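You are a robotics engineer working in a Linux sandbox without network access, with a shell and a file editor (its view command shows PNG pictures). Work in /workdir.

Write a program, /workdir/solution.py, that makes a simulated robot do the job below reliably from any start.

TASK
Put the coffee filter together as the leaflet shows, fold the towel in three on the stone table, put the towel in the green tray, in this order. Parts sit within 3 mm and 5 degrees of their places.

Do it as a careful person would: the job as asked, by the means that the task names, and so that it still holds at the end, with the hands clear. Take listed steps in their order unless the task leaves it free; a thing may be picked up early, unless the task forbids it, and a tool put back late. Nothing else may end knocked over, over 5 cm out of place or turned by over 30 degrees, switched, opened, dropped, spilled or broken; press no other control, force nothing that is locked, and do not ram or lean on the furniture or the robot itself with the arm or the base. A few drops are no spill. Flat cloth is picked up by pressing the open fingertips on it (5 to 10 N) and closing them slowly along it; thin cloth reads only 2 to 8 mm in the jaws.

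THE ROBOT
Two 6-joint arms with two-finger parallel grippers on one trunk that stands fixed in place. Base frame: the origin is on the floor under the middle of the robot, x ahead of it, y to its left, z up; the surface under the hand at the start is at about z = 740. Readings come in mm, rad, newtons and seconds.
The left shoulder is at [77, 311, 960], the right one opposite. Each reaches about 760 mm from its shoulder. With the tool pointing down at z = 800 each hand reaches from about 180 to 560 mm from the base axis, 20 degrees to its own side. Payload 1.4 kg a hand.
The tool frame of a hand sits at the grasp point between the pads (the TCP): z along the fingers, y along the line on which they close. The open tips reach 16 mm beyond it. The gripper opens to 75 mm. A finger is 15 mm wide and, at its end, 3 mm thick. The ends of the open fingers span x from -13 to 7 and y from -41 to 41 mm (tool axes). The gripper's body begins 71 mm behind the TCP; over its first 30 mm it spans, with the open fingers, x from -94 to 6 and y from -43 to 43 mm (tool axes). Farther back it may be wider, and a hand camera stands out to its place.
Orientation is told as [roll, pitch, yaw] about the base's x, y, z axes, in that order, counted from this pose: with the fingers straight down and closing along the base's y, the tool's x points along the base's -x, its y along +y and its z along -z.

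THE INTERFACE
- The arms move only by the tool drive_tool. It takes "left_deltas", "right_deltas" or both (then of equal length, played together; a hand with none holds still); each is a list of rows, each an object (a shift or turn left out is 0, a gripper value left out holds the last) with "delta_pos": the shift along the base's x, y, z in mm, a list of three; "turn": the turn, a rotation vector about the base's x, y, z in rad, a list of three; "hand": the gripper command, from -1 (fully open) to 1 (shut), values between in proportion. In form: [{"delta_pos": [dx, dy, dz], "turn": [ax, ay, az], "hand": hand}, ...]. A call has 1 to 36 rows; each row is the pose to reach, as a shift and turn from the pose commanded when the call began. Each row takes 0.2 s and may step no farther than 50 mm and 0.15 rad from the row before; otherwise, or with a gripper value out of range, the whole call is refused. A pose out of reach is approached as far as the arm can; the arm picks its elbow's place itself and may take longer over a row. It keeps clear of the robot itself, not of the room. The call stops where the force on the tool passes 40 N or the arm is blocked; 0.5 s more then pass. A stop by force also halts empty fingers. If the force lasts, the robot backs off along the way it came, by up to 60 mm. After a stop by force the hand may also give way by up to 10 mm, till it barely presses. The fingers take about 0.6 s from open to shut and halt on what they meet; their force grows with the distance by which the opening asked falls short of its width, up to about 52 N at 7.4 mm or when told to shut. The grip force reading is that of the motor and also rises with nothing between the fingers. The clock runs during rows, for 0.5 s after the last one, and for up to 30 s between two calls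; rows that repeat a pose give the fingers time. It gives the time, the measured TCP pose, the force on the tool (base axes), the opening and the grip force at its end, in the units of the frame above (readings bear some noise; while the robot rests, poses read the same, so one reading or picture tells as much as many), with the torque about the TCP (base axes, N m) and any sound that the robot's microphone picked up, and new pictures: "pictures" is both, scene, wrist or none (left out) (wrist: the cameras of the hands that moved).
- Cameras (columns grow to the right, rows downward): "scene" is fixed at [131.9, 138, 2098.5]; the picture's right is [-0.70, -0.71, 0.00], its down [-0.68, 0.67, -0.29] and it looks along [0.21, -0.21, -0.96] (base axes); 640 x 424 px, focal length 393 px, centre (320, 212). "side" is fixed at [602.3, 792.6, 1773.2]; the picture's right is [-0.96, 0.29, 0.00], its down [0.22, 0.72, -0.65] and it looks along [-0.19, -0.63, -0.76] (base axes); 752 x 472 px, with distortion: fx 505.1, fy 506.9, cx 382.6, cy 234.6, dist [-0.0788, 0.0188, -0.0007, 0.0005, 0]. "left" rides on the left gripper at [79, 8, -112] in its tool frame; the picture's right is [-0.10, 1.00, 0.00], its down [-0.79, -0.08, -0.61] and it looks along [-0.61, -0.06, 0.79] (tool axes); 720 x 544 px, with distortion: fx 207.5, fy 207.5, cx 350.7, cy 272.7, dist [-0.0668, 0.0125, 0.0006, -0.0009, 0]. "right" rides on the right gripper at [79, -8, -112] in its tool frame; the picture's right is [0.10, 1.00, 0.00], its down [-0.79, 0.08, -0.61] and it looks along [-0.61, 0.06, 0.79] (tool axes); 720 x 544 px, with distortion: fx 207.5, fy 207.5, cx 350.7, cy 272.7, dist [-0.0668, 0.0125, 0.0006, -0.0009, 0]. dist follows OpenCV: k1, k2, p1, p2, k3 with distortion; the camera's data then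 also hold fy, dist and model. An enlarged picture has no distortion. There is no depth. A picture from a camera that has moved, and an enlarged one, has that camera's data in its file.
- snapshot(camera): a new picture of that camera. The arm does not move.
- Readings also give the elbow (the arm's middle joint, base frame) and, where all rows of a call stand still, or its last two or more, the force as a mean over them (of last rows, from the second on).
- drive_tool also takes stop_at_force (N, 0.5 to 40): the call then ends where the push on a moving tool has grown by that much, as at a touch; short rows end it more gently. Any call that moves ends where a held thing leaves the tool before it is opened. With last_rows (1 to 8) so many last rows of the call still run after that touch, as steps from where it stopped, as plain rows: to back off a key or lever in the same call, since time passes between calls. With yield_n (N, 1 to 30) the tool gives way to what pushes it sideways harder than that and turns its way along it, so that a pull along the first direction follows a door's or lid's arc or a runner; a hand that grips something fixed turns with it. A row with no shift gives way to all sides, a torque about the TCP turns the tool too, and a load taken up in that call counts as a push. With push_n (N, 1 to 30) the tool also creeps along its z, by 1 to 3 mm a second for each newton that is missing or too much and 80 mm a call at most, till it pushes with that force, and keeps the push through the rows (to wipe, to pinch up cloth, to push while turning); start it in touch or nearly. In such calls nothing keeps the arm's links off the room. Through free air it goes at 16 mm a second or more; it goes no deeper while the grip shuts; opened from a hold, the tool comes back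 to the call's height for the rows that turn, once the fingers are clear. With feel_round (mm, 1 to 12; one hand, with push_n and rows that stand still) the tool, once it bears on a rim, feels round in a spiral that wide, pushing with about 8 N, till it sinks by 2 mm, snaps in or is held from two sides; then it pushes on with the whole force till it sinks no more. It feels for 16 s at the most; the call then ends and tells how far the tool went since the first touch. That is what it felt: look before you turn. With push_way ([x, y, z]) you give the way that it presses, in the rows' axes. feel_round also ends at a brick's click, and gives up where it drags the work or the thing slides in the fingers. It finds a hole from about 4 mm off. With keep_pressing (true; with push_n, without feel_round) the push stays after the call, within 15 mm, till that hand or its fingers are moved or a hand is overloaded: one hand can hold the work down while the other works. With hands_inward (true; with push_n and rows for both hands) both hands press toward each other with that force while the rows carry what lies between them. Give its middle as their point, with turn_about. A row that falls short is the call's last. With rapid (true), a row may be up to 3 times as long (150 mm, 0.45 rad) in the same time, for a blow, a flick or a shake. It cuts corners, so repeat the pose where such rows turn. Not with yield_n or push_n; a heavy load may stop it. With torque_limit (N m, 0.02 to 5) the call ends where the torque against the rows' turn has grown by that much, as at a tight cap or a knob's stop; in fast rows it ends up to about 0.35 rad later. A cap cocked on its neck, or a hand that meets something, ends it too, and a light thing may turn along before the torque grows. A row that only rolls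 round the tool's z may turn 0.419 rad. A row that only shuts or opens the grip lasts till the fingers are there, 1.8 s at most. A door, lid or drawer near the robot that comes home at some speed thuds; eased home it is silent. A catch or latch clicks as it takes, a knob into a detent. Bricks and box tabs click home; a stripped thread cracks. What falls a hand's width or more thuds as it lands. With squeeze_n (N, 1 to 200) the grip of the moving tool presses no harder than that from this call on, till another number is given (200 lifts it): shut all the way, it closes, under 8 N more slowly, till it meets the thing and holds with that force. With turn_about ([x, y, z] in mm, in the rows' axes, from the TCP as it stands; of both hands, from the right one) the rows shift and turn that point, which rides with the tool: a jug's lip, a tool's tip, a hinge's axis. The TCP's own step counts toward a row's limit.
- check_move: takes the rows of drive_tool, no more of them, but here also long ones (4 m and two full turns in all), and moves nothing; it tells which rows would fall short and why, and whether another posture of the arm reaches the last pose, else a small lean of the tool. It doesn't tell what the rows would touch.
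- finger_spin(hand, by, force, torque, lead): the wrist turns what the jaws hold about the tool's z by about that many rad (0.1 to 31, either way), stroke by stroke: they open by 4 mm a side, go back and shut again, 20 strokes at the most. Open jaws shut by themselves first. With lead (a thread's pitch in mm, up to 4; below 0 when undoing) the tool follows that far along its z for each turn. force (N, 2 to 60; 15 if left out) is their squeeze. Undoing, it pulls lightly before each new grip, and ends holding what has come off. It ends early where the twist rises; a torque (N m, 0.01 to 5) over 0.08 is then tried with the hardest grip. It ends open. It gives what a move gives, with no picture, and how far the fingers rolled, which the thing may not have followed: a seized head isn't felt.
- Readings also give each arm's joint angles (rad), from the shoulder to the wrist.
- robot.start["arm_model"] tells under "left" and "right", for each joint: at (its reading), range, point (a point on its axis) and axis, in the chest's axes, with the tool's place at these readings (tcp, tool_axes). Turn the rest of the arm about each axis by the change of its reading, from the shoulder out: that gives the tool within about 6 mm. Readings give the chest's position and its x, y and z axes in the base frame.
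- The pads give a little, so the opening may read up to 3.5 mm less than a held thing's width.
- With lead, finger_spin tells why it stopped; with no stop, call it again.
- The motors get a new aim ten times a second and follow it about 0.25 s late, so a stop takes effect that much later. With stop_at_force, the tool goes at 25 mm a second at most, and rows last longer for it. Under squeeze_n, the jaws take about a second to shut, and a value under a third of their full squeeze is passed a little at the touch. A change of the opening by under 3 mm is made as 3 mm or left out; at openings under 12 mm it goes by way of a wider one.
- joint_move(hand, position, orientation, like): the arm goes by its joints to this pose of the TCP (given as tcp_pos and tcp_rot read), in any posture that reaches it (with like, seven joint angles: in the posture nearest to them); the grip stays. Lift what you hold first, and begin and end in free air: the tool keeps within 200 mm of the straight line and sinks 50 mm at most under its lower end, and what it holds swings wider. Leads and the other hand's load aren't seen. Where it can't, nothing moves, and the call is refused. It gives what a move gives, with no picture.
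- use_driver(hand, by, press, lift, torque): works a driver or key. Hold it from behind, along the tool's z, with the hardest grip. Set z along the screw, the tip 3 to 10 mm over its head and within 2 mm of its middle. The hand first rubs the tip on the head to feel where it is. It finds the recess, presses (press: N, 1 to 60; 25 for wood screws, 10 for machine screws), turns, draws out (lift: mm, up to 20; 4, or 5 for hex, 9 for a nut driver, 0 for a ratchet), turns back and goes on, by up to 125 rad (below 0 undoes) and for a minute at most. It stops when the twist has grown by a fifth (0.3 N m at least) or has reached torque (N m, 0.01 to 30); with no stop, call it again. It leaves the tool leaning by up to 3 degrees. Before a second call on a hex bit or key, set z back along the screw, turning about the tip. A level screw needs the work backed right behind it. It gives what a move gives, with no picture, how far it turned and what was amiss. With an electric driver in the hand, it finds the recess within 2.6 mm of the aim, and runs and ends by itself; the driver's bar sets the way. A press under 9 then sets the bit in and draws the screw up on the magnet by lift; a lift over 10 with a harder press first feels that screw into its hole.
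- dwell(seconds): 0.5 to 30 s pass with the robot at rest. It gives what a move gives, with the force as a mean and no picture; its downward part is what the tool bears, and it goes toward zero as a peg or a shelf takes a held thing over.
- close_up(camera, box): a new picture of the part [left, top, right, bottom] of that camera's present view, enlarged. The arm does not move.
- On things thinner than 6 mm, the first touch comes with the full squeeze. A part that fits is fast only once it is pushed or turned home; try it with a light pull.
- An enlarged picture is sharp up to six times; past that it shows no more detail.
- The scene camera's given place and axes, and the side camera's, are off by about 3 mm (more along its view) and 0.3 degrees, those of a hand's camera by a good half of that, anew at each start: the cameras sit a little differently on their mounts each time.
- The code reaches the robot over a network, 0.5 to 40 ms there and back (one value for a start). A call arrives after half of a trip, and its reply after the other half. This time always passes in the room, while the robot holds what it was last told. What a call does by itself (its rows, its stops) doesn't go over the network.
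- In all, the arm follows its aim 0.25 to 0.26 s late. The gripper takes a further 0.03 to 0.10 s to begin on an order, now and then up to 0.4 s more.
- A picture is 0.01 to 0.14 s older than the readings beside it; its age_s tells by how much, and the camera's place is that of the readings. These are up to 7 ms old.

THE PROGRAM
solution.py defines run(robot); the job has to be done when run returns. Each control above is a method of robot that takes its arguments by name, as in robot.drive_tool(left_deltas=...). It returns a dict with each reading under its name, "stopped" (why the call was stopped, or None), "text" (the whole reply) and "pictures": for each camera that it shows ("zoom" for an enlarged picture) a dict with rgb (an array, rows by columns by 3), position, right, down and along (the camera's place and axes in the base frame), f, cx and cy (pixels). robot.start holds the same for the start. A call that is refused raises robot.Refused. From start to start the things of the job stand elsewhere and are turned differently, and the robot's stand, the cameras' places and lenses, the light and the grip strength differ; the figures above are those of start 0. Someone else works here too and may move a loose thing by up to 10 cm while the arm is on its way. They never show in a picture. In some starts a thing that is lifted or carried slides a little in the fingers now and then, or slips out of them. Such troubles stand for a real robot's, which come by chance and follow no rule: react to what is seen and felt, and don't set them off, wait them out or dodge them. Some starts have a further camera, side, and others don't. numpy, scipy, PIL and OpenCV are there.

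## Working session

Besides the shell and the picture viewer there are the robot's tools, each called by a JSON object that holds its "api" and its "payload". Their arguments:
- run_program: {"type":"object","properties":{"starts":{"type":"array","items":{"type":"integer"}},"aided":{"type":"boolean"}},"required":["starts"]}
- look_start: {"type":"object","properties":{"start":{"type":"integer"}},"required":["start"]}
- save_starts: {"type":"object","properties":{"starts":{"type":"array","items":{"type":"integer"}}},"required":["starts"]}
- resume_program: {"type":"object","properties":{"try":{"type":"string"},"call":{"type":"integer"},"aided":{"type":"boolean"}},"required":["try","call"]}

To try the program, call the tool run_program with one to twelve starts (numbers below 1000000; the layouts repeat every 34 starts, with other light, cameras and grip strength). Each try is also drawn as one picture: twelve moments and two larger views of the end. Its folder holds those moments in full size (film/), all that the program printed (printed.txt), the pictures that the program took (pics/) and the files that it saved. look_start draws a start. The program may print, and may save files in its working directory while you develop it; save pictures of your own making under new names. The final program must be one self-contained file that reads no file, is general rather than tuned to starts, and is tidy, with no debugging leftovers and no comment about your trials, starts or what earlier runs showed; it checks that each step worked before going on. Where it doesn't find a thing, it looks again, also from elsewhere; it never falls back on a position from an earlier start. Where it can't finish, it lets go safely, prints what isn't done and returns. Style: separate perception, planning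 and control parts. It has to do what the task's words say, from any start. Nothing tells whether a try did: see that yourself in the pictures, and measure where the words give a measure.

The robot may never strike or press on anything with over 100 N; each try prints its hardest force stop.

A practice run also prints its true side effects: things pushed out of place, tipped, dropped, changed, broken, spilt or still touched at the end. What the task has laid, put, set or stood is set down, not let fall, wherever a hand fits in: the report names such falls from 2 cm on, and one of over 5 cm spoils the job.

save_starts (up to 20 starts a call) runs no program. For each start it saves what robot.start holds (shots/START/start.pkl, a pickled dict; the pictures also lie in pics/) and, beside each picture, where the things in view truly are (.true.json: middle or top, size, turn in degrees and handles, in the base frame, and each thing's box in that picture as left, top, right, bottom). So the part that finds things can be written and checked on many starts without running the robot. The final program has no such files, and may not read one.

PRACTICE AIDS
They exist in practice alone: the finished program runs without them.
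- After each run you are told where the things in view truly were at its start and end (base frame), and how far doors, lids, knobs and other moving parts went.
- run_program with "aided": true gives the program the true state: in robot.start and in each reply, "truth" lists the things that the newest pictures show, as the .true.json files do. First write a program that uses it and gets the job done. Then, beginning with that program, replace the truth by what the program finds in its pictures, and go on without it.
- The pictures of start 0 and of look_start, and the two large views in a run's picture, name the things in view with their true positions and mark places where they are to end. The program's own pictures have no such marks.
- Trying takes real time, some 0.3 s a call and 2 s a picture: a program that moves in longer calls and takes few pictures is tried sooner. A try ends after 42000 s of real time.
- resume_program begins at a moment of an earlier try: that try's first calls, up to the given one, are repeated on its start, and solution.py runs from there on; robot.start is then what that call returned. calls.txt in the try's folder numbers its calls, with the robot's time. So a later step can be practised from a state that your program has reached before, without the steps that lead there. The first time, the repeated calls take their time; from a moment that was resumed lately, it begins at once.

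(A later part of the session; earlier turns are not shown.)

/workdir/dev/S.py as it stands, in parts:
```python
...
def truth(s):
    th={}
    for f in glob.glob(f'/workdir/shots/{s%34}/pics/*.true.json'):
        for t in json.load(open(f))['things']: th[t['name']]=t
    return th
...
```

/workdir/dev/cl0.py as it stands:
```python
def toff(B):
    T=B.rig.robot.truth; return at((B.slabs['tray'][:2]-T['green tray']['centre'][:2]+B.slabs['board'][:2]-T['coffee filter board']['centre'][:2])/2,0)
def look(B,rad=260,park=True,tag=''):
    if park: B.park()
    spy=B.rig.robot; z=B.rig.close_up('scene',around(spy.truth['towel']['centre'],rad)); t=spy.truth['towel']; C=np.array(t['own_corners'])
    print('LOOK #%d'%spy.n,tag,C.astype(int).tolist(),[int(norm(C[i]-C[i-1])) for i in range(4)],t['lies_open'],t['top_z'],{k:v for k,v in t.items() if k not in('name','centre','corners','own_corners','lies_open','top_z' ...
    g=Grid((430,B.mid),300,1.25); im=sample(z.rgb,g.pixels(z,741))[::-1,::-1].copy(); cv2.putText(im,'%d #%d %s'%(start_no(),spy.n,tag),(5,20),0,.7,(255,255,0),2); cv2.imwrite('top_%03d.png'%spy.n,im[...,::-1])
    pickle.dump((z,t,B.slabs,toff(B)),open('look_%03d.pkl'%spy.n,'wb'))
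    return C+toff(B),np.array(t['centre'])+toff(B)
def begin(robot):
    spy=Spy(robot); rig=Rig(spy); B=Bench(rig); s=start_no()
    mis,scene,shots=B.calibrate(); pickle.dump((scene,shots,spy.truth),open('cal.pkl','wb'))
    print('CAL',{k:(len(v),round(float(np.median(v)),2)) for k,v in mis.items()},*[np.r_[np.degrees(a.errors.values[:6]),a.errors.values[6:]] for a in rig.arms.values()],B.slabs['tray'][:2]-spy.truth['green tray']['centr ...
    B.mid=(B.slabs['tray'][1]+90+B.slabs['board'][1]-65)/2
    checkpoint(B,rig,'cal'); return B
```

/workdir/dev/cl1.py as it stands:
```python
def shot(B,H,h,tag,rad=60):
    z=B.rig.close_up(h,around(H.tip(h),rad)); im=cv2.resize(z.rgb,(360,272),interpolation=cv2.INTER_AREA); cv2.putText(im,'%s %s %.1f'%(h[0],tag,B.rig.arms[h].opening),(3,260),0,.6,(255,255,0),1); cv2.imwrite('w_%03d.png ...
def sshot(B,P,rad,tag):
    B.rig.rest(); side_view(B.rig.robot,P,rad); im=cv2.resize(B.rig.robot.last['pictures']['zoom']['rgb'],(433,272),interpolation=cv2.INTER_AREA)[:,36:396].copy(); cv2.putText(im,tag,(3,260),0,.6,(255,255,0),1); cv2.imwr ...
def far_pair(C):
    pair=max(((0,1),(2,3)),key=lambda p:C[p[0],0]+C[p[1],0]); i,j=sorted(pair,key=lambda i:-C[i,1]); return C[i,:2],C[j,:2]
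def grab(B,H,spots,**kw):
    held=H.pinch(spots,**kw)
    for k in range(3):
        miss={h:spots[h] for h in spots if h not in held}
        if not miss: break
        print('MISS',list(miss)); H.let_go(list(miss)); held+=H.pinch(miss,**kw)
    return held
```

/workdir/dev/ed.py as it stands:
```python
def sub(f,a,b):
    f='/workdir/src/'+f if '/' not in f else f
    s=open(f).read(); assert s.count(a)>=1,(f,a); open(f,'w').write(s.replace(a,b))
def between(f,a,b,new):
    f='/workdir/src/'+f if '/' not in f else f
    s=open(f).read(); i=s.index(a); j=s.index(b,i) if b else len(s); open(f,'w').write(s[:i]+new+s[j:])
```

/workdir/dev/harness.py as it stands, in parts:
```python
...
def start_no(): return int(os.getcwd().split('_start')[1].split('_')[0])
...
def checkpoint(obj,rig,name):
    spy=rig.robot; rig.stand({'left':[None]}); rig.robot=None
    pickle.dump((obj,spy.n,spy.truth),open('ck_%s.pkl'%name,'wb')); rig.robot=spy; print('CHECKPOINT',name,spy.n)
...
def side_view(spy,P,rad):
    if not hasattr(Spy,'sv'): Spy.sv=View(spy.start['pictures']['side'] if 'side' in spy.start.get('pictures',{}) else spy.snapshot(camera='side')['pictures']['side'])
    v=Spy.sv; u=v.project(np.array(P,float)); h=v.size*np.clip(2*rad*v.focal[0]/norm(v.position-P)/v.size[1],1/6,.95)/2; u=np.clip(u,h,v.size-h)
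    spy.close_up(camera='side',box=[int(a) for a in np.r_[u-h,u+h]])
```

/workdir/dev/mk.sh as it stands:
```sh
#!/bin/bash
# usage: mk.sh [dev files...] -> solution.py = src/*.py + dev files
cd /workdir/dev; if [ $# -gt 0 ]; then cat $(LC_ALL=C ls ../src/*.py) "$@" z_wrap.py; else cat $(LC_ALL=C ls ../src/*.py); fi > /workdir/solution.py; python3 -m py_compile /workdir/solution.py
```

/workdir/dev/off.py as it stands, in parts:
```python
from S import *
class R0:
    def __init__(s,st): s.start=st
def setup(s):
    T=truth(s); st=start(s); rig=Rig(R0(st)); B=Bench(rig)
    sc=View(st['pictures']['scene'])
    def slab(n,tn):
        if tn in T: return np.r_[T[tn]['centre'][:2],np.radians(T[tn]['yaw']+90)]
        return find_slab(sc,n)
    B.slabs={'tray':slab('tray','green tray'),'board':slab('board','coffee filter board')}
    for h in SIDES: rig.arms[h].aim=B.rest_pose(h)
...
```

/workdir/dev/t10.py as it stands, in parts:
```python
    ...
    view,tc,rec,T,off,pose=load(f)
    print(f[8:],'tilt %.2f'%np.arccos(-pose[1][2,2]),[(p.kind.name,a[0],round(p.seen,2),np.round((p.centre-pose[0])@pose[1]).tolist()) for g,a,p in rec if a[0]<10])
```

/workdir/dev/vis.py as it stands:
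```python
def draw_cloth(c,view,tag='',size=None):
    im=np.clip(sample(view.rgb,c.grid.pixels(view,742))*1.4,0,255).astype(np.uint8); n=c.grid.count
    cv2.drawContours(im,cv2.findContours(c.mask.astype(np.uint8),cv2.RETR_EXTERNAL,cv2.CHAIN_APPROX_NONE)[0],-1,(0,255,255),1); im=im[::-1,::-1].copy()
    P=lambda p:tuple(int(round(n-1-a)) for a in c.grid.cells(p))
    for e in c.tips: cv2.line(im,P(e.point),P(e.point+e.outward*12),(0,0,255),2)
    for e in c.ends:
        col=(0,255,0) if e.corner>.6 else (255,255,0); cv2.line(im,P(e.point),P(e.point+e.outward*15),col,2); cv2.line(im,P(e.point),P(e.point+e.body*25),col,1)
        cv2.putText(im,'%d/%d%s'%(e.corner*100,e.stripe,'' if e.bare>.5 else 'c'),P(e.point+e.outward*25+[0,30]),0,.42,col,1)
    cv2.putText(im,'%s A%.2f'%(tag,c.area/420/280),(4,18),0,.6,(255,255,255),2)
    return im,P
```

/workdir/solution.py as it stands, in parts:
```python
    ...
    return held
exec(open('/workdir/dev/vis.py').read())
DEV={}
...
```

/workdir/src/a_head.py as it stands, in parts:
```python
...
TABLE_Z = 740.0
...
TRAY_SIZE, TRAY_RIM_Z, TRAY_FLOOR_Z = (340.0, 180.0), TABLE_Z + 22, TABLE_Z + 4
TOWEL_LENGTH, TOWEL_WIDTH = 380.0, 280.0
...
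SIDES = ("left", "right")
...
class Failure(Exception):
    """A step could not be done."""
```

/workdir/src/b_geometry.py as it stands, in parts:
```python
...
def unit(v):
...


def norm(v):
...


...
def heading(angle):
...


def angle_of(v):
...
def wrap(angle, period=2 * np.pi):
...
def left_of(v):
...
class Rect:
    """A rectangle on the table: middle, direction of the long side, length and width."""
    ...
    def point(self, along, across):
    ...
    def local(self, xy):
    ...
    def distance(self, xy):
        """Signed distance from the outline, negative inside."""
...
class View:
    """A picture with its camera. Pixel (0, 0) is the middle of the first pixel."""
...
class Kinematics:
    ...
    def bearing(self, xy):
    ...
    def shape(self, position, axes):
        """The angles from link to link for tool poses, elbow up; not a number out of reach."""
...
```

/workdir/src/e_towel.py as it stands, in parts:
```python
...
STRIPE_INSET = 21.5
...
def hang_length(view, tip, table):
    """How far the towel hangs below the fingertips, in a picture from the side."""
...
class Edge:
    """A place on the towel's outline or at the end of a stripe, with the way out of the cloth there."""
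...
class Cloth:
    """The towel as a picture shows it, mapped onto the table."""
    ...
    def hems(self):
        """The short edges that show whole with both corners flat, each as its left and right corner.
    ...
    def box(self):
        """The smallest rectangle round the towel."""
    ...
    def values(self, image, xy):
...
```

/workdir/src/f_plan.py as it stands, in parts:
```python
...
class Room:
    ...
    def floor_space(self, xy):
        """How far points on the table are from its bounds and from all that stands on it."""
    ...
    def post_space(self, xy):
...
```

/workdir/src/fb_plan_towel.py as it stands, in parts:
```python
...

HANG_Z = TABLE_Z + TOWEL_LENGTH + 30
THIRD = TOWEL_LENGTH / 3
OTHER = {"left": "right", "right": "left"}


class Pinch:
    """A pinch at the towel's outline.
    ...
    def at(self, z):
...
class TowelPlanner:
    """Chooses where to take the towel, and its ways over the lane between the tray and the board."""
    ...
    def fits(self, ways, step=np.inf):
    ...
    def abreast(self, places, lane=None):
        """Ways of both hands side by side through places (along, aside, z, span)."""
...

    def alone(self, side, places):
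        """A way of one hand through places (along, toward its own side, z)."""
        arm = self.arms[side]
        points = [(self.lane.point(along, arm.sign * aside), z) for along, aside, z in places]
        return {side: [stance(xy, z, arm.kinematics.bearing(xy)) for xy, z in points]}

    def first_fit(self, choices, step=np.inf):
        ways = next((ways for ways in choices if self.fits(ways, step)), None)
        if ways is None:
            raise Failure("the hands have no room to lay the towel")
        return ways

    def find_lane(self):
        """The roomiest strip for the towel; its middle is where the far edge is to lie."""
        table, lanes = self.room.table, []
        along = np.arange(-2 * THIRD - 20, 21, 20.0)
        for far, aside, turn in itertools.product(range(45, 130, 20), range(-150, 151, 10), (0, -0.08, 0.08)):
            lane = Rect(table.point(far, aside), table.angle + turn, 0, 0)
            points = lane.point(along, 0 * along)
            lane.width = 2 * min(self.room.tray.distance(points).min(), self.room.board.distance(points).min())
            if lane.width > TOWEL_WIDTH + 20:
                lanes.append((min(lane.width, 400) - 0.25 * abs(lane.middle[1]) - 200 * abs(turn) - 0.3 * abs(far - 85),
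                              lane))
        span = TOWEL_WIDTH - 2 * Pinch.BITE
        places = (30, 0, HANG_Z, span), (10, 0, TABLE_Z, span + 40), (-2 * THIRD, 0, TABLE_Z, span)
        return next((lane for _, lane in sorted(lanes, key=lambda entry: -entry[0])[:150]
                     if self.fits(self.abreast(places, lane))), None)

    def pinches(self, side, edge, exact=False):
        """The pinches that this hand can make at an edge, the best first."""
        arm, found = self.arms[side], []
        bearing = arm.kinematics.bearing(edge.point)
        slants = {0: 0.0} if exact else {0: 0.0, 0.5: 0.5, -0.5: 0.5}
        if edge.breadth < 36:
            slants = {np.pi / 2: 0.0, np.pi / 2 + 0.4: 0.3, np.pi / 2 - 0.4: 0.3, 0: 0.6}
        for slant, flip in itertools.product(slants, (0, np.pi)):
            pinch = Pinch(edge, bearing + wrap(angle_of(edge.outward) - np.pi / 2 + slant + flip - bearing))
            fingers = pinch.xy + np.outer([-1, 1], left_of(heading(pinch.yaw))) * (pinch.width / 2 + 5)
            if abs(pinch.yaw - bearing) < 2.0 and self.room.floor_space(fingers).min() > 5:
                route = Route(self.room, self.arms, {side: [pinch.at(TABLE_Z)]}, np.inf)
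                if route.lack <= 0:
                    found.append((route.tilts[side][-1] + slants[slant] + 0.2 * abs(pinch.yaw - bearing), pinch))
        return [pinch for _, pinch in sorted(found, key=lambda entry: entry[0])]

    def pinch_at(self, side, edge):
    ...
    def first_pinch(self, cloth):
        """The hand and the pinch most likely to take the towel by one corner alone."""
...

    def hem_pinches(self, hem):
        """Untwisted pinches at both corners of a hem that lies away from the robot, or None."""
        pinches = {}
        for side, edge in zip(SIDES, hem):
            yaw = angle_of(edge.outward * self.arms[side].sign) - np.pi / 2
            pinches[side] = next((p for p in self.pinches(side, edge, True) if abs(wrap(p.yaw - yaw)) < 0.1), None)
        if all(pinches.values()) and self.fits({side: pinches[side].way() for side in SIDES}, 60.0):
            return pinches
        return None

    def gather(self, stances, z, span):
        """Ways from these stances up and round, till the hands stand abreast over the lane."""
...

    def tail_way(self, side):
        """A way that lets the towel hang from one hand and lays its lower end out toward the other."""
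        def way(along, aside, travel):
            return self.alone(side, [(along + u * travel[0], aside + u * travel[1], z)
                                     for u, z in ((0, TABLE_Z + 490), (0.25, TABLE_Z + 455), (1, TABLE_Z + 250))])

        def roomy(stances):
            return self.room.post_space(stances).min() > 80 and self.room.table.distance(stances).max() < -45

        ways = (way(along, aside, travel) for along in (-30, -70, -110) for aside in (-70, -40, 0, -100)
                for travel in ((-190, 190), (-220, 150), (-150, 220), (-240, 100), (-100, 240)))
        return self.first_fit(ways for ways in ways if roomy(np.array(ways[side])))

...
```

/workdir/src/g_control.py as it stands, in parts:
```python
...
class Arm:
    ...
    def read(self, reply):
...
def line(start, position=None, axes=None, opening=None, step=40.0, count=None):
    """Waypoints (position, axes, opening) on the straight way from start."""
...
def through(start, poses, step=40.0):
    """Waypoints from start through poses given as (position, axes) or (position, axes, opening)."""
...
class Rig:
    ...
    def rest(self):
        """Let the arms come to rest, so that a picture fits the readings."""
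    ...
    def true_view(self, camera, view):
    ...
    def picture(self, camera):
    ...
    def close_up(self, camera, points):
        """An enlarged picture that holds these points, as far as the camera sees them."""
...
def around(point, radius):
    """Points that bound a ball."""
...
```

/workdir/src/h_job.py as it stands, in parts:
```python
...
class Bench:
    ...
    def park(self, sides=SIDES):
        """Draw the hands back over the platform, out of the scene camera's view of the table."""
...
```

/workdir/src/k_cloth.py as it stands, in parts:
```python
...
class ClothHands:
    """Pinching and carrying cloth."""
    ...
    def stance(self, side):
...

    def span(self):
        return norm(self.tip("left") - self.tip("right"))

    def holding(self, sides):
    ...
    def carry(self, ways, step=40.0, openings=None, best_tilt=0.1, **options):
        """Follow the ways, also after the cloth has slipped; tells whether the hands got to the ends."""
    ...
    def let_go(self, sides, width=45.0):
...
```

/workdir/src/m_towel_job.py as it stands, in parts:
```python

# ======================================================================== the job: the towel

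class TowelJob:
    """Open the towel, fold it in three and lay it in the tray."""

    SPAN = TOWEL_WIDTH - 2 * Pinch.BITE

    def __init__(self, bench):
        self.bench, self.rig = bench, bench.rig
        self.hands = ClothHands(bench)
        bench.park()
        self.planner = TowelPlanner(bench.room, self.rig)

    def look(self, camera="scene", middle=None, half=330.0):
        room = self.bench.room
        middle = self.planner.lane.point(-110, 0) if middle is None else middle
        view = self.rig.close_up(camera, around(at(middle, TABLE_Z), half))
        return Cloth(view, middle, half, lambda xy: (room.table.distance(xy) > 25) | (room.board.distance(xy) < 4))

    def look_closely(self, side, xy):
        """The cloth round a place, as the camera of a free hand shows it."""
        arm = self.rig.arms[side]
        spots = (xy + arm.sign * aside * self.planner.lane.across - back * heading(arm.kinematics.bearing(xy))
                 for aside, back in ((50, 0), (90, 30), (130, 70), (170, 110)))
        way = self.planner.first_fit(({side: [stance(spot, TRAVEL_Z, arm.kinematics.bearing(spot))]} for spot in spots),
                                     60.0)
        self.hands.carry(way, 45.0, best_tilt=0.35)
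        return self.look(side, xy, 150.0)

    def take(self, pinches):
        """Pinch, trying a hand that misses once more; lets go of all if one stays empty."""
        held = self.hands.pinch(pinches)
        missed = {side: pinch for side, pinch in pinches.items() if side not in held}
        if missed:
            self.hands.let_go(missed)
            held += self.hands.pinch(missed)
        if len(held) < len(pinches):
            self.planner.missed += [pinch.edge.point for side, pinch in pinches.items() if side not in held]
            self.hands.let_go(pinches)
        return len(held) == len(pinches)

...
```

```bash
cd /workdir/dev && python3 - <<'E'
from ed import *
sub('fb_plan_towel.py','''HANG_Z = TABLE_Z + TOWEL_LENGTH + 30
THIRD = TOWEL_LENGTH / 3
''','''THIRD = TOWEL_LENGTH / 3
CORNER_HANG_Z, HEM_HANG_Z = TABLE_Z + 470, TABLE_Z + TOWEL_LENGTH + 5
''')
sub('fb_plan_towel.py','places = (30, 0, HANG_Z, span)','places = (45, 0, HEM_HANG_Z, span)')
between('fb_plan_towel.py','    def tail_way(',None,'''    def tail_line(self, side):
        """Where one hand can let the towel hang, and where to it then draws it, away from the other hand."""
        arm, lines = self.arms[side], []
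        for along, aside, angle in itertools.product(range(-160, 1, 40), range(-120, 61, 30), (1.7, 2.0, 2.3, 2.6, 2.9)):
            first = self.lane.point(along, arm.sign * aside)
            last = first + 270 * heading(self.lane.angle + arm.sign * angle)
            points = np.linspace(first, last, 7)
            space = min(self.room.floor_space(points[:5]).min(), self.room.post_space(points).min() - 40,
                        -self.room.table.distance(last) + 30)
            reach = max(norm(first - other.kinematics.base) for other in self.arms.values())
            lines.append((min(space, 110) - max(reach - 470, 0) - 20 * abs(angle - 2.3), first, last))
        for _, first, last in sorted(lines, key=by_worth, reverse=True)[:60]:
            if self.fits(self.through(side, [(first, CORNER_HANG_Z), (last, TABLE_Z + 250), (last, TABLE_Z + 30)])):
                return first, last
        raise Failure("there is no room to draw the towel out")

    def next_pinch(self, cloth, tips, older, cornered):
        """With the towel laid out from both hands: the hand that is to take a new hold, its pinch,
        and whether that corner shares a short edge with the corner in the other hand.
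        """
        def partners(side, edge):
            way = tips[OTHER[side]] - edge.point
            return (edge.flat and cornered[OTHER[side]] and unit(way) @ edge.outward < -0.88
                    and abs(norm(way) - TOWEL_WIDTH + 40) < 60)

        def worth(choice):
            side, edge = choice
            return (3 * partners(side, edge) + edge.flat + 0.4 * (side == older) - edge.breadth / 60
                    + self.lane.local(edge.point)[0] / 150)

        edges = cloth.tips + [edge for edge in cloth.ends if edge.flat and edge.bare > 0.5]
        choices = [(side, edge) for side in SIDES for edge in edges
                   if min(norm(edge.point - tip) for tip in tips.values()) > 110]
        for side, edge in sorted(choices, key=worth, reverse=True):
            pinch = self.pinch_at(side, edge)
            if pinch:
                return side, pinch, partners(side, edge)
        return None
''')
between('fb_plan_towel.py','    def alone(','    def first_fit(','''    def through(self, side, places):
        """A way of one hand through places (xy, z), facing away from its shoulder."""
        return {side: [stance(xy, z, self.arms[side].kinematics.bearing(xy)) for xy, z in places]}

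''')
sub('fb_plan_towel.py','key=lambda entry: -entry[0])[:150]','key=by_worth, reverse=True)[:150]')
sub('fb_plan_towel.py','sorted(found, key=lambda entry: entry[0])','sorted(found, key=by_worth)')
open('/workdir/src/m_towel_job.py','w').write('''

# ======================================================================== the job: the towel

class TowelJob:
    """Open the towel, fold it in three and lay it in the tray."""

    SPAN = TOWEL_WIDTH - 2 * Pinch.BITE
    NEAR = -2 * THIRD

    def __init__(self, bench):
        self.bench, self.rig = bench, bench.rig
        self.hands = ClothHands(bench)
        bench.park()
        self.planner = TowelPlanner(bench.room, self.rig)

    def cloth_in(self, view, middle, half):
        room = self.bench.room
        return Cloth(view, middle, half, lambda xy: (room.table.distance(xy) > 40) | (room.board.distance(xy) < 4),
                     self.bench.table_colours["scene"])

    def look(self, middle, half=260.0):
        """The cloth round a place, in an enlarged picture from above."""
        ring = at(middle + half * heading(np.arange(16) * np.pi / 8), TABLE_Z)
        return self.cloth_in(self.rig.close_up("scene", ring), middle, half)

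    def survey(self):
        """The whole towel, wherever it lies, with the hands out of the way."""
        self.bench.park()
        cloth = self.cloth_in(self.rig.picture("scene"), self.bench.room.table.middle, 520.0)
        if not cloth.tips:
            raise Failure("the towel is not to be seen")
        middle, radius = cv2.minEnclosingCircle(cloth.points.astype(np.float32))
        return self.look(np.array(middle), radius + 55)

    def take(self, pinches):
        """Pinch, trying a hand that misses once more; lets go of all if one stays empty."""
        held = self.hands.pinch(pinches)
        missed = {side: pinch for side, pinch in pinches.items() if side not in held}
        if missed:
            self.hands.let_go(missed)
            held += self.hands.pinch(missed)
        if len(held) < len(pinches):
            self.planner.missed += [pinch.edge.point for side, pinch in pinches.items() if side not in held]
            self.hands.let_go(pinches)
        return len(held) == len(pinches)

    def both_hold(self):
        return len(self.hands.holding(SIDES)) == 2

    def put_down(self):
        """Lay what the hands still hold on the table and let go."""
        sides, planner = self.hands.holding(SIDES), self.planner
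        if len(sides) == 2:
            self.hands.carry(planner.abreast([(-180, 0, TABLE_Z + 25, min(self.hands.span(), 300))]))
        elif sides:
            self.bench.park([OTHER[sides[0]]])
            last = planner.tail_line(sides[0])[1]
            self.hands.carry(planner.through(sides[0], [(last, TABLE_Z + 25)]))
        if sides:
            self.hands.let_go(sides)

    def draw_out(self, side):
        """Let the towel hang from one hand and lay its lower end out; gives its length and that end."""
        other = OTHER[side]
        self.bench.park([other])
        first, last = self.planner.tail_line(side)
        self.hands.carry({side: [self.hands.raised(side, TABLE_Z + 160)]
                          + self.planner.through(side, [(first, CORNER_HANG_Z)])[side]})
        if not self.hands.holding([side]):
            return 0.0, None
        tip = self.hands.tip(side)
        view = self.rig.close_up(other, around(tip - [0, 0, 300], 190))
        length = float(np.clip(hang_length(view, tip, self.bench.table_colours[other]), 200, 435))
        self.hands.carry(self.planner.through(side, [
            (first, TABLE_Z + length + 25), (first + 0.3 * (last - first), TABLE_Z + length - 30),
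            (last, TABLE_Z + max(length - 195, 30))]))
        if length < 330:
            self.hands.carry(self.planner.through(side, [(last, TABLE_Z + 30)]))
            self.hands.let_go([side])
            self.bench.park()
        cloth = self.look(first + 0.25 * (last - first), 190.0)
        return length, cloth.tip(unit(first - last)) if cloth.tips else None

    def spread(self, least, most):
        """Lift the towel with both hands, draw it taut and lay it toward the robot; gives the hands' span."""
        planner, hands = self.planner, self.hands
        z = TABLE_Z + min(TOWEL_LENGTH, TOWEL_LENGTH * TOWEL_WIDTH / (least + 45)) + 5
        hands.carry(planner.gather({side: hands.stance(side) for side in SIDES}, z, max(least - 40, 190)))
        span = least
        if most > least and self.both_hold():
            hands.carry(planner.abreast([(-90, 0, z, least)]))
            hands.carry(planner.abreast([(-90, 0, z, most)]), 5.0, stop_at_force=6.0)
            span = hands.span() - 8
        if not self.both_hold():
            return None
        depth = TABLE_Z + min(TOWEL_LENGTH, TOWEL_LENGTH * TOWEL_WIDTH / (span + 45)) - 20
        way = planner.first_fit(planner.abreast([
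            (far, 0, depth + 25, span), (far - 70, 0, depth - 25, span),
            (near, 0, max(depth - 250, TABLE_Z + 50), span)]) for near in (self.NEAR, self.NEAR + 30, self.NEAR + 60)
            for far in (45, 15, -15))
        hands.carry(way)
        return span if self.both_hold() else None

    def open_out(self, cloth):
        """Work from hold to hold till the towel lies open from one short edge; gives the other, and the span."""
        holder, pinch = self.planner.first_pinch(cloth)
        if not self.take({holder: pinch}):
            return None
        cornered = {holder: pinch.edge.flat}
        for _ in range(4):
            length, tail = self.draw_out(holder)
            older, holder = holder, OTHER[holder]
            pinch = tail and self.planner.pinch_at(holder, tail)
            if not pinch or not self.take({holder: pinch}):
                return None
            cornered[holder] = True
            if self.both_hold():
                break
        else:
            return None
        cornered[older] |= length > 400
        least, most = length - 110, length + 10
        for _ in range(4):
            span = self.spread(least, most)
            if span is None:
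                return None
            cloth = self.look(self.planner.lane.point(-80, 0))
            hem = self.planner.far_hem(cloth)
            if hem and span < TOWEL_WIDTH:
                return hem, span
            choice = self.planner.next_pinch(cloth, {side: self.hands.tip(side)[:2] for side in SIDES}, older, cornered)
            if choice is None:
                return None
            side, pinch, partners = choice
            self.hands.carry({side: [self.hands.raised(side, 0.0)]})
            self.hands.let_go([side])
            if not self.take({side: pinch}):
                return None
            older, cornered[side] = OTHER[side], pinch.edge.flat or pinch.edge.breadth < 36
            least, most = (190.0, 265.0) if partners else (max(self.hands.span() - 50, 190.0), 440.0)
        return None

    def lay_from(self, hem):
        """Take a short edge that lies flat and lay the towel anew from it; gives the other, and the span."""
        if self.take(self.planner.hem_pinches(hem)) and self.spread(self.SPAN, self.SPAN):
            return self.planner.far_hem(self.look(self.planner.lane.point(-80, 0))), self.SPAN
        return None

    def first_fold(self, hem, span):
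        """Turn the third that hangs from the hands back over the middle one."""
        far = hem_frame(hem) if hem else self.planner.lane
        end = -THIRD - Pinch.INSET - 12
        self.hands.carry(self.planner.abreast([(along, 0, z, span) for along, z in (
            (self.NEAR + 35, TABLE_Z + 85), (end - 35, TABLE_Z + 42), (end, TABLE_Z + 12))], far), 25.0)
        whole = self.both_hold()
        self.hands.let_go(SIDES)
        return whole

    def second_fold(self, hem):
        """Turn the far third toward the robot over the other two."""
        far, pinches = hem_frame(hem), self.planner.hem_pinches(hem)
        if not pinches or not self.take(pinches):
            return False
        end = self.NEAR + Pinch.INSET + 15
        self.hands.carry(self.planner.abreast([(along, 0, z, self.SPAN) for along, z in (
            (-Pinch.INSET - 18, TABLE_Z + 38), (-THIRD / 2 - 12, TABLE_Z + 78), (-THIRD, TABLE_Z + 96),
            (-1.45 * THIRD, TABLE_Z + 80), (end + 20, TABLE_Z + 45), (end, TABLE_Z + 15))], far), 25.0)
        whole = self.both_hold()
        self.hands.let_go(SIDES)
        return whole

    def into_tray(self, cloth):
        """Take the folded towel by one end and draw it down into the tray."""
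        side, pinch, way = self.planner.tray_way(cloth.box())
        if not self.take({side: pinch}):
            return False
        self.hands.carry({side: way}, 25.0)
        whole = bool(self.hands.holding([side]))
        self.hands.let_go([side], pinch.width)
        return whole


def hem_frame(hem):
    """A frame in the middle of a short edge that points out of the cloth."""
    left, right = (edge.point for edge in hem)
    outward = -left_of(unit(left - right))
    return Rect((left + right) / 2 + STRIPE_INSET * outward, angle_of(outward), 0, 0)
''')
sub('k_cloth.py','''    def span(self):''','''    def raised(self, side, z):
        """The hand's stance, at this height if that is higher."""
        here = self.stance(side)
        return np.r_[here[:2], max(here[2], z), here[3:]]

    def span(self):''')
sub('m_towel_job.py','''            self.hands.carry({side: [self.hands.raised(side, 0.0)]})
''','')
sub('fb_plan_towel.py','''    def hem_pinches(''','''    def far_hem(self, cloth):
        """A short edge that lies flat and away from the robot, or None."""
        return next((hem for hem in cloth.hems() if hem_frame(hem).along @ self.lane.along > 0.5), None)

    def hem_pinches(''')
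s=open('/workdir/src/fb_plan_towel.py').read()+'''
    def tray_way(self, packet):
        """A hand, its pinch at one end of the folded towel, and its way on to the towel's place in the tray."""
        tray = self.room.tray
        for side, end in sorted(itertools.product(SIDES, (1, -1)), key=lambda choice: norm(
                packet.point(100 * choice[1], 0) + tray.middle - 2 * self.arms[choice[0]].kinematics.base)):
            edge = Edge(packet.point(end * TOWEL_WIDTH / 2, 0), end * packet.along)
            for pinch, sense, lean in itertools.product(self.pinches(side, edge, True), (-1, 1), (0, 0.25, 0.5)):
                draw = sense * tray.along * np.sign(tray.along @ self.lane.along)
                yaw = pinch.yaw + wrap(angle_of(draw) - angle_of(edge.outward))
                roll = lean * np.sign(left_of(heading(yaw)) @ (tray.middle - self.arms[side].kinematics.base))
                last, top = TOWEL_WIDTH / 2 - Pinch.BITE, TRAY_FLOOR_Z + TOWEL_WIDTH
                way = [stance(pinch.xy - 10 * edge.outward, TABLE_Z + 70, pinch.yaw),
                       stance(pinch.xy - 70 * edge.outward, top + 25, pinch.yaw)]
                way += [stance(tray.middle + s * draw, z, yaw, share * roll) for s, z, share in (
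                    (-150, top + 25, sense < 0), (-150, top - 20, sense < 0), (-110, top - 55, sense < 0),
                    (last - 25, TRAY_FLOOR_Z + 45, 0), (last, TRAY_FLOOR_Z + 14, 0))]
                if self.fits({side: pinch.way() + way}, 60.0):
                    return side, pinch, way
        raise Failure("no hand can take the towel to the tray")
'''
open('/workdir/src/fb_plan_towel.py','w').write(s)
E
cat > t19.py <<'E'
from off import *
for s in map(int,sys.argv[1:] or range(34)):
    T,rig,B,sc=setup(s); rig.is_clear=lambda p:True; t0=time.time()
    b=B.slab('board'); 
    P=TowelPlanner(B.room,rig)
    if P.lane is None: print(s,'no lane'); continue
    out=[s,P.lane.middle.round(),round(P.lane.angle,2),int(P.lane.width)]
    for h in SIDES:
        try: f,l=P.tail_line(h); out+=[f.round(),l.round()]
        except Failure as e: out.append(str(e))
    try: h,p,w=P.tray_way(Rect(P.lane.point(-185,0),P.lane.angle+np.pi/2,280,125)); out+=[h,w[2].round(2),w[-1][:2].round()]
    except Failure as e: out.append(str(e))
    print(*out,'%.1fs'%(time.time()-t0))
E
python3 t19.py
```

```text
0 [511. -70.] -0.04 401 [351. -64.] [327. 205.] [395.  24.] [ 273. -217.] right [ 494.88 -436.72 1049.     -1.45    0.  ] [ 239. -468.] 0.1s
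1 [510. -34.] 0.03 408 [469.  -5.] [205.  52.] [389.  -7.] [ 284. -256.] right [ 510.95 -442.3  1049.     -1.92    0.5 ] [ 269. -354.] 0.1s
2 [548. -32.] -0.03 414 [388. -27.] [215. 180.] [390.  33.] [ 347. -234.] right [ 536.79 -393.85 1049.     -1.62    0.25] [ 279. -380.] 0.1s
3 [559. -13.] 0.02 415 [439. -16.] [204. 117.] [398.  13.] [ 292. -235.] right [ 566.91 -335.77 1049.     -1.54    0.5 ] [ 309. -345.] 0.1s
4 [565.   4.] -0.06 410 [403. -16.] [235. 195.] [405.  13.] [ 355. -252.] right [ 541.88 -390.28 1049.     -1.69    0.5 ] [ 286. -359.] 0.1s
5 [ 571. -108.] 0.05 436 [408. -56.] [218. 135.] [410. -86.] [ 389. -355.] right [ 296.11 -523.82 1049.     -1.31    0.  ] [ 545. -457.] 0.1s
6 [594.  11.] -0.03 390 [433. -14.] [260. 193.] [435.  46.] [ 315. -196.] right [ 584.43 -275.93 1049.     -1.48    0.5 ] [ 327. -298.] 0.1s
7 [559. 104.] 0.01 403 [440.  12.] [258. 212.] [400.  42.] [ 223. -162.] right [ 562.79 -192.15 1049.     -1.52    0.5 ] [ 305. -206.] 0.1s
8 [578. -12.] 0.05 370 [418. -19.] [228. 173.] [415.  40.] [ 314. -210.] right [ 566.54 -289.12 1049.     -1.43    0.25] [ 311. -325.] 0.1s
9 [592. -22.] 0.03 412 [431.   3.] [195. 134.] [431.   3.] [ 405. -266.] right [ 601.95 -359.72 1049.     -1.42    0.25] [ 347. -399.] 0.1s
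10 [532. -94.] 0.01 428 [452. -35.] [219. 102.] [371.  -6.] [ 339. -274.] right [ 531.54 -475.29 1049.     -1.82    0.5 ] [ 281. -413.] 0.2s
11 [528. -81.] -0.02 422 [369. -47.] [194. 158.] [410.  12.] [ 292. -231.] right [ 519.63 -408.54 1049.     -1.5     0.25] [ 262. -427.] 0.1s
12 [506.  37.] -0.07 376 [339. -72.] [243. 180.] [349.  78.] [ 220. -160.] right [ 486.98 -243.38 1049.     -1.55    0.5 ] [ 229. -248.] 0.1s
13 [587.  41.] 0.04 410 [429.   5.] [241. 199.] [425.  95.] [ 400. -174.] right [ 595.54 -339.29 1049.     -1.82    0.5 ] [ 345. -277.] 0.1s
14 no lane
15 [595.  -2.] -0.05 416 [434. -25.] [263. 184.] [438.  65.] [ 314. -175.] right [ 560.18 -314.68 1049.     -1.68    0.5 ] [ 304. -288.] 0.1s
16 [568. -75.] -0.04 405 [409. -39.] [384. 230.] [410.  -9.] [ 289. -250.] right [ 554.54 -409.88 1049.     -1.71    0.5 ] [ 299. -374.] 0.1s
17 [ 525. -110.] 0.0 410 [485. -80.] [222. -16.] [405. -20.] [ 293. -266.] right [ 526.   -465.   1049.     -1.57    0.25] [ 268. -465.] 0.2s
18 [508.  60.] -0.03 344 [345. -55.] [239. 193.] [388.  64.] [ 203. -133.] right [ 514.89 -277.82 1049.     -1.83    0.5 ] [ 266. -211.] 0.1s
19 [512.  -7.] 0.05 417 [472.  -9.] [207.  43.] [391.  17.] [ 290. -233.] right [ 529.43 -380.93 1049.     -1.48    0.25] [ 272. -403.] 0.1s
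20 [564.  -0.] 0.04 378 [405. -37.] [217. 157.] [403.  23.] [ 301. -227.] right [ 576.63 -321.46 1049.     -1.64    0.5 ] [ 319. -303.] 0.1s
21 [576.  90.] -0.02 354 [414.   4.] [239. 209.] [416.  64.] [ 231. -134.] right [ 569.91 -177.77 1049.     -1.54    0.5 ] [ 312. -187.] 0.1s
22 [615.  -3.] -0.02 359 [456.  -1.] [347. 247.] [456.  29.] [ 339. -214.] right [ 562.66 -273.65 1049.     -1.26    0.25] [ 317. -353.] 0.2s
23 [490.  24.] -0.15 385 [354. -77.] [359. 193.] [341. 107.] [ 267. -153.] right [ 507.72 -284.19 1049.     -1.78    0.5 ] [ 255. -231.] 0.2s
24 [524.  -0.] 0.01 402 [405. -61.] [223. 138.] [363.  58.] [ 331. -210.] right [ 525.88 -292.72 1049.     -1.45    0.25] [ 270. -324.] 0.1s
25 [550. -53.] 0.01 399 [389. -24.] [208. 176.] [389.   6.] [ 357. -262.] right [ 549.16 -368.26 1049.     -1.34    0.25] [ 298. -426.] 0.1s
26 [559. -37.] -0.08 416 [397. -54.] [384. 216.] [402.   6.] [ 270. -229.] right [ 533.91 -343.23 1049.     -1.61    0.5 ] [ 276. -334.] 0.1s
27 [580. -24.] 0.08 395 [418.  -7.] [223. 179.] [416.  23.] [ 323. -231.] right [ 579.63 -325.54 1049.     -1.5     0.5 ] [ 322. -344.] 0.1s
28 [562.  23.] 0.01 414 [402. -40.] [287. 204.] [401.  50.] [ 292. -197.] right [ 565.43 -275.93 1049.     -1.48    0.5 ] [ 308. -298.] 0.1s
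29 [528. -63.] -0.01 414 [489. -32.] [227.  36.] [409.  -1.] [ 294. -245.] right [ 522.54 -419.88 1049.     -1.71    0.25] [ 267. -384.] 0.1s
30 [574.  31.] -0.0 405 [453.   1.] [274. 203.] [414.  62.] [ 301. -184.] right [ 572.79 -266.15 1049.     -1.52    0.5 ] [ 315. -280.] 0.1s
31 [564. -31.] -0.03 409 [444. -27.] [270. 179.] [406.  34.] [ 363. -233.] right [ 553.63 -350.46 1049.     -1.64    0.5 ] [ 296. -332.] 0.1s
32 no lane
33 [519. 100.] -0.02 409 [397. -17.] [221. 188.] [360. 134.] [ 242. -109.] right [ 513.   -196.   1049.     -1.57    0.5 ] [ 255. -196.] 0.1s
```

```bash
cd /workdir/dev && python3 - <<'E'
from ed import *
s=open('/workdir/src/m_towel_job.py').read(); i=s.index('\n\ndef hem_frame'); open('/workdir/src/m_towel_job.py','w').write(s[:i])
open('/workdir/src/e_towel.py','a').write(s[i:])
E
sed -i 's#c.area/420/280#c.area/380/280#' vis.py
cat > tw.py <<'E'
exec(open('/workdir/dev/vis.py').read())
DEV={}
def posts_from_truth(B):
    T=B.rig.robot.truth; B.posts=[(*(np.array(T[n]['centre'])+toff(B))[:2],32.,895. if 'cup' in n else 825.) for n in T if 'filter' in n and 'board' not in n and 'leaflet' not in n]
def tcorners(J): return np.array(J.rig.robot.truth['towel']['own_corners'])+toff(J.bench)
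def put(im,txt): cv2.putText(im,txt,(4,432),0,.8,(0,0,0),4); cv2.putText(im,txt,(4,432),0,.8,(255,255,255),2)
_look=TowelJob.look
def dev_look(self,*a,**k):
    c=_look(self,*a,**k); spy=self.rig.robot; v=self.rig.true_view('scene',View(spy.last['pictures']['zoom'])); t=spy.truth['towel']; C=tcorners(self); tag=sys._getframe(1).f_code.co_name[:6]
    im,P0=draw_cloth(c,v,''); f=441/len(im); im=cv2.resize(im,(441,441)); P=lambda p:tuple(int(a*f) for a in P0(p))
    put(im,'%d #%d %s o%.2f'%(start_no(),spy.n,tag,t['lies_open']))
    for i,p in enumerate(C): cv2.putText(im,str(i),P(p),0,.7,(255,0,255),2)
    TowelJob.im=(im,P,'top_%03d.png'%spy.n); cv2.imwrite(TowelJob.im[2],im[...,::-1])
    print('LOOK #%d'%spy.n,tag,np.c_[self.planner.lane.local(C),C[:,2]-740].astype(int).tolist(),[int(norm(C[i]-C[i-1])) for i in range(4)],t['lies_open'],t['top_z'],'hems',len(c.hems()),{k:v for k,v in t.items() if k not in('name','centre','corners','own_corners','lies_open','top_z','box')} or '')
    pickle.dump((v,t,self.bench.slabs,toff(self.bench),c.grid.origin,c.grid.count,self.bench.table_colours['scene'],self.planner.lane,tag),open('look_%03d.pkl'%spy.n,'wb'))
    return c
TowelJob.look=dev_look
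_pinch=ClothHands.pinch
def dev_pinch(self,pinches):
    if hasattr(TowelJob,'im'):
        im,P,f=TowelJob.im
        for h,p in pinches.items():
            d=left_of(heading(p.yaw))*p.width/2; cv2.line(im,P(p.xy-d),P(p.xy+d),(0,0,0),3); cv2.putText(im,h[0].upper(),P(p.xy+d),0,.8,(0,0,0),2)
        cv2.imwrite(f,im[...,::-1])
    held=_pinch(self,pinches)
    for h,p in pinches.items():
        print('PINCH #%d'%self.rig.robot.n,h,'flat' if p.edge.flat else 'tip','b%d w%d'%(p.edge.breadth,p.width),'op',self.arms[h].opening,'tilt %.2f'%np.arccos(-self.arms[h].aim[1][2,2]),'err',np.r_[(self.tip(h)[:2]-p.xy)@np.c_[heading(p.yaw),left_of(heading(p.yaw))],self.tip(h)[2]-740])
        if DEV.get('shots') and p.edge.flat: shot(self.bench,self,h,'',45)
    return held
ClothHands.pinch=dev_pinch
def side_top(J,tag,P=None,rad=330):
    B=J.bench; B.rig.rest(); side_view(B.rig.robot,at(J.planner.lane.point(-90,0),930) if P is None else P,rad); im=B.rig.robot.last['pictures']['zoom']['rgb']; w=im.shape[1]; im=cv2.resize(im[:,w//2-236:w//2+236],(441,441))
    im=np.clip(im*1.3,0,255).astype(np.uint8); put(im,'%d #%d %s'%(start_no(),B.rig.robot.n,tag)); cv2.imwrite('top_%03d.png'%B.rig.robot.n,im[...,::-1])
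def holds(J):
    C=tcorners(J); return {h:(int(np.linalg.norm(C-J.hands.tip(h),axis=1).argmin()),int(np.linalg.norm(C-J.hands.tip(h),axis=1).min()),J.rig.arms[h].opening) for h in J.hands.holding(SIDES)}
_hl=hang_length
def hang_length(view,tip,table):
    L=_hl(view,tip,table); J=DEV['J']; C=tcorners(J); print('HANG #%d est %d true %d'%(J.rig.robot.n,L,tip[2]-C[:,2].min()),holds(J))
    pickle.dump((view,tip,table,C),open('hang_%03d.pkl'%J.rig.robot.n,'wb')); return L
_spread=TowelJob.spread
def dev_spread(self,least,most):
    s=_spread(self,least,most); self.rig.picture('scene'); print('SPREAD #%d'%self.rig.robot.n,int(least),int(most),s and int(s),holds(self)); return s
TowelJob.spread=dev_spread
E
cat > e17.py <<'E'
def run(robot):
    B=begin(robot); rig=B.rig; posts_from_truth(B); J=DEV['J']=TowelJob(B)
    for k in range(3):
        c=J.survey(); r=J.open_out(c); print('OPEN',k,bool(r))
        if r: break
        J.put_down()
    else: J.survey(); return
    J.first_fold(*r); c=J.survey(); checkpoint(J,rig,'f1')
E
./mk.sh harness.py cl0.py cl1.py tw.py e17.py
```

```text
(no output)
```

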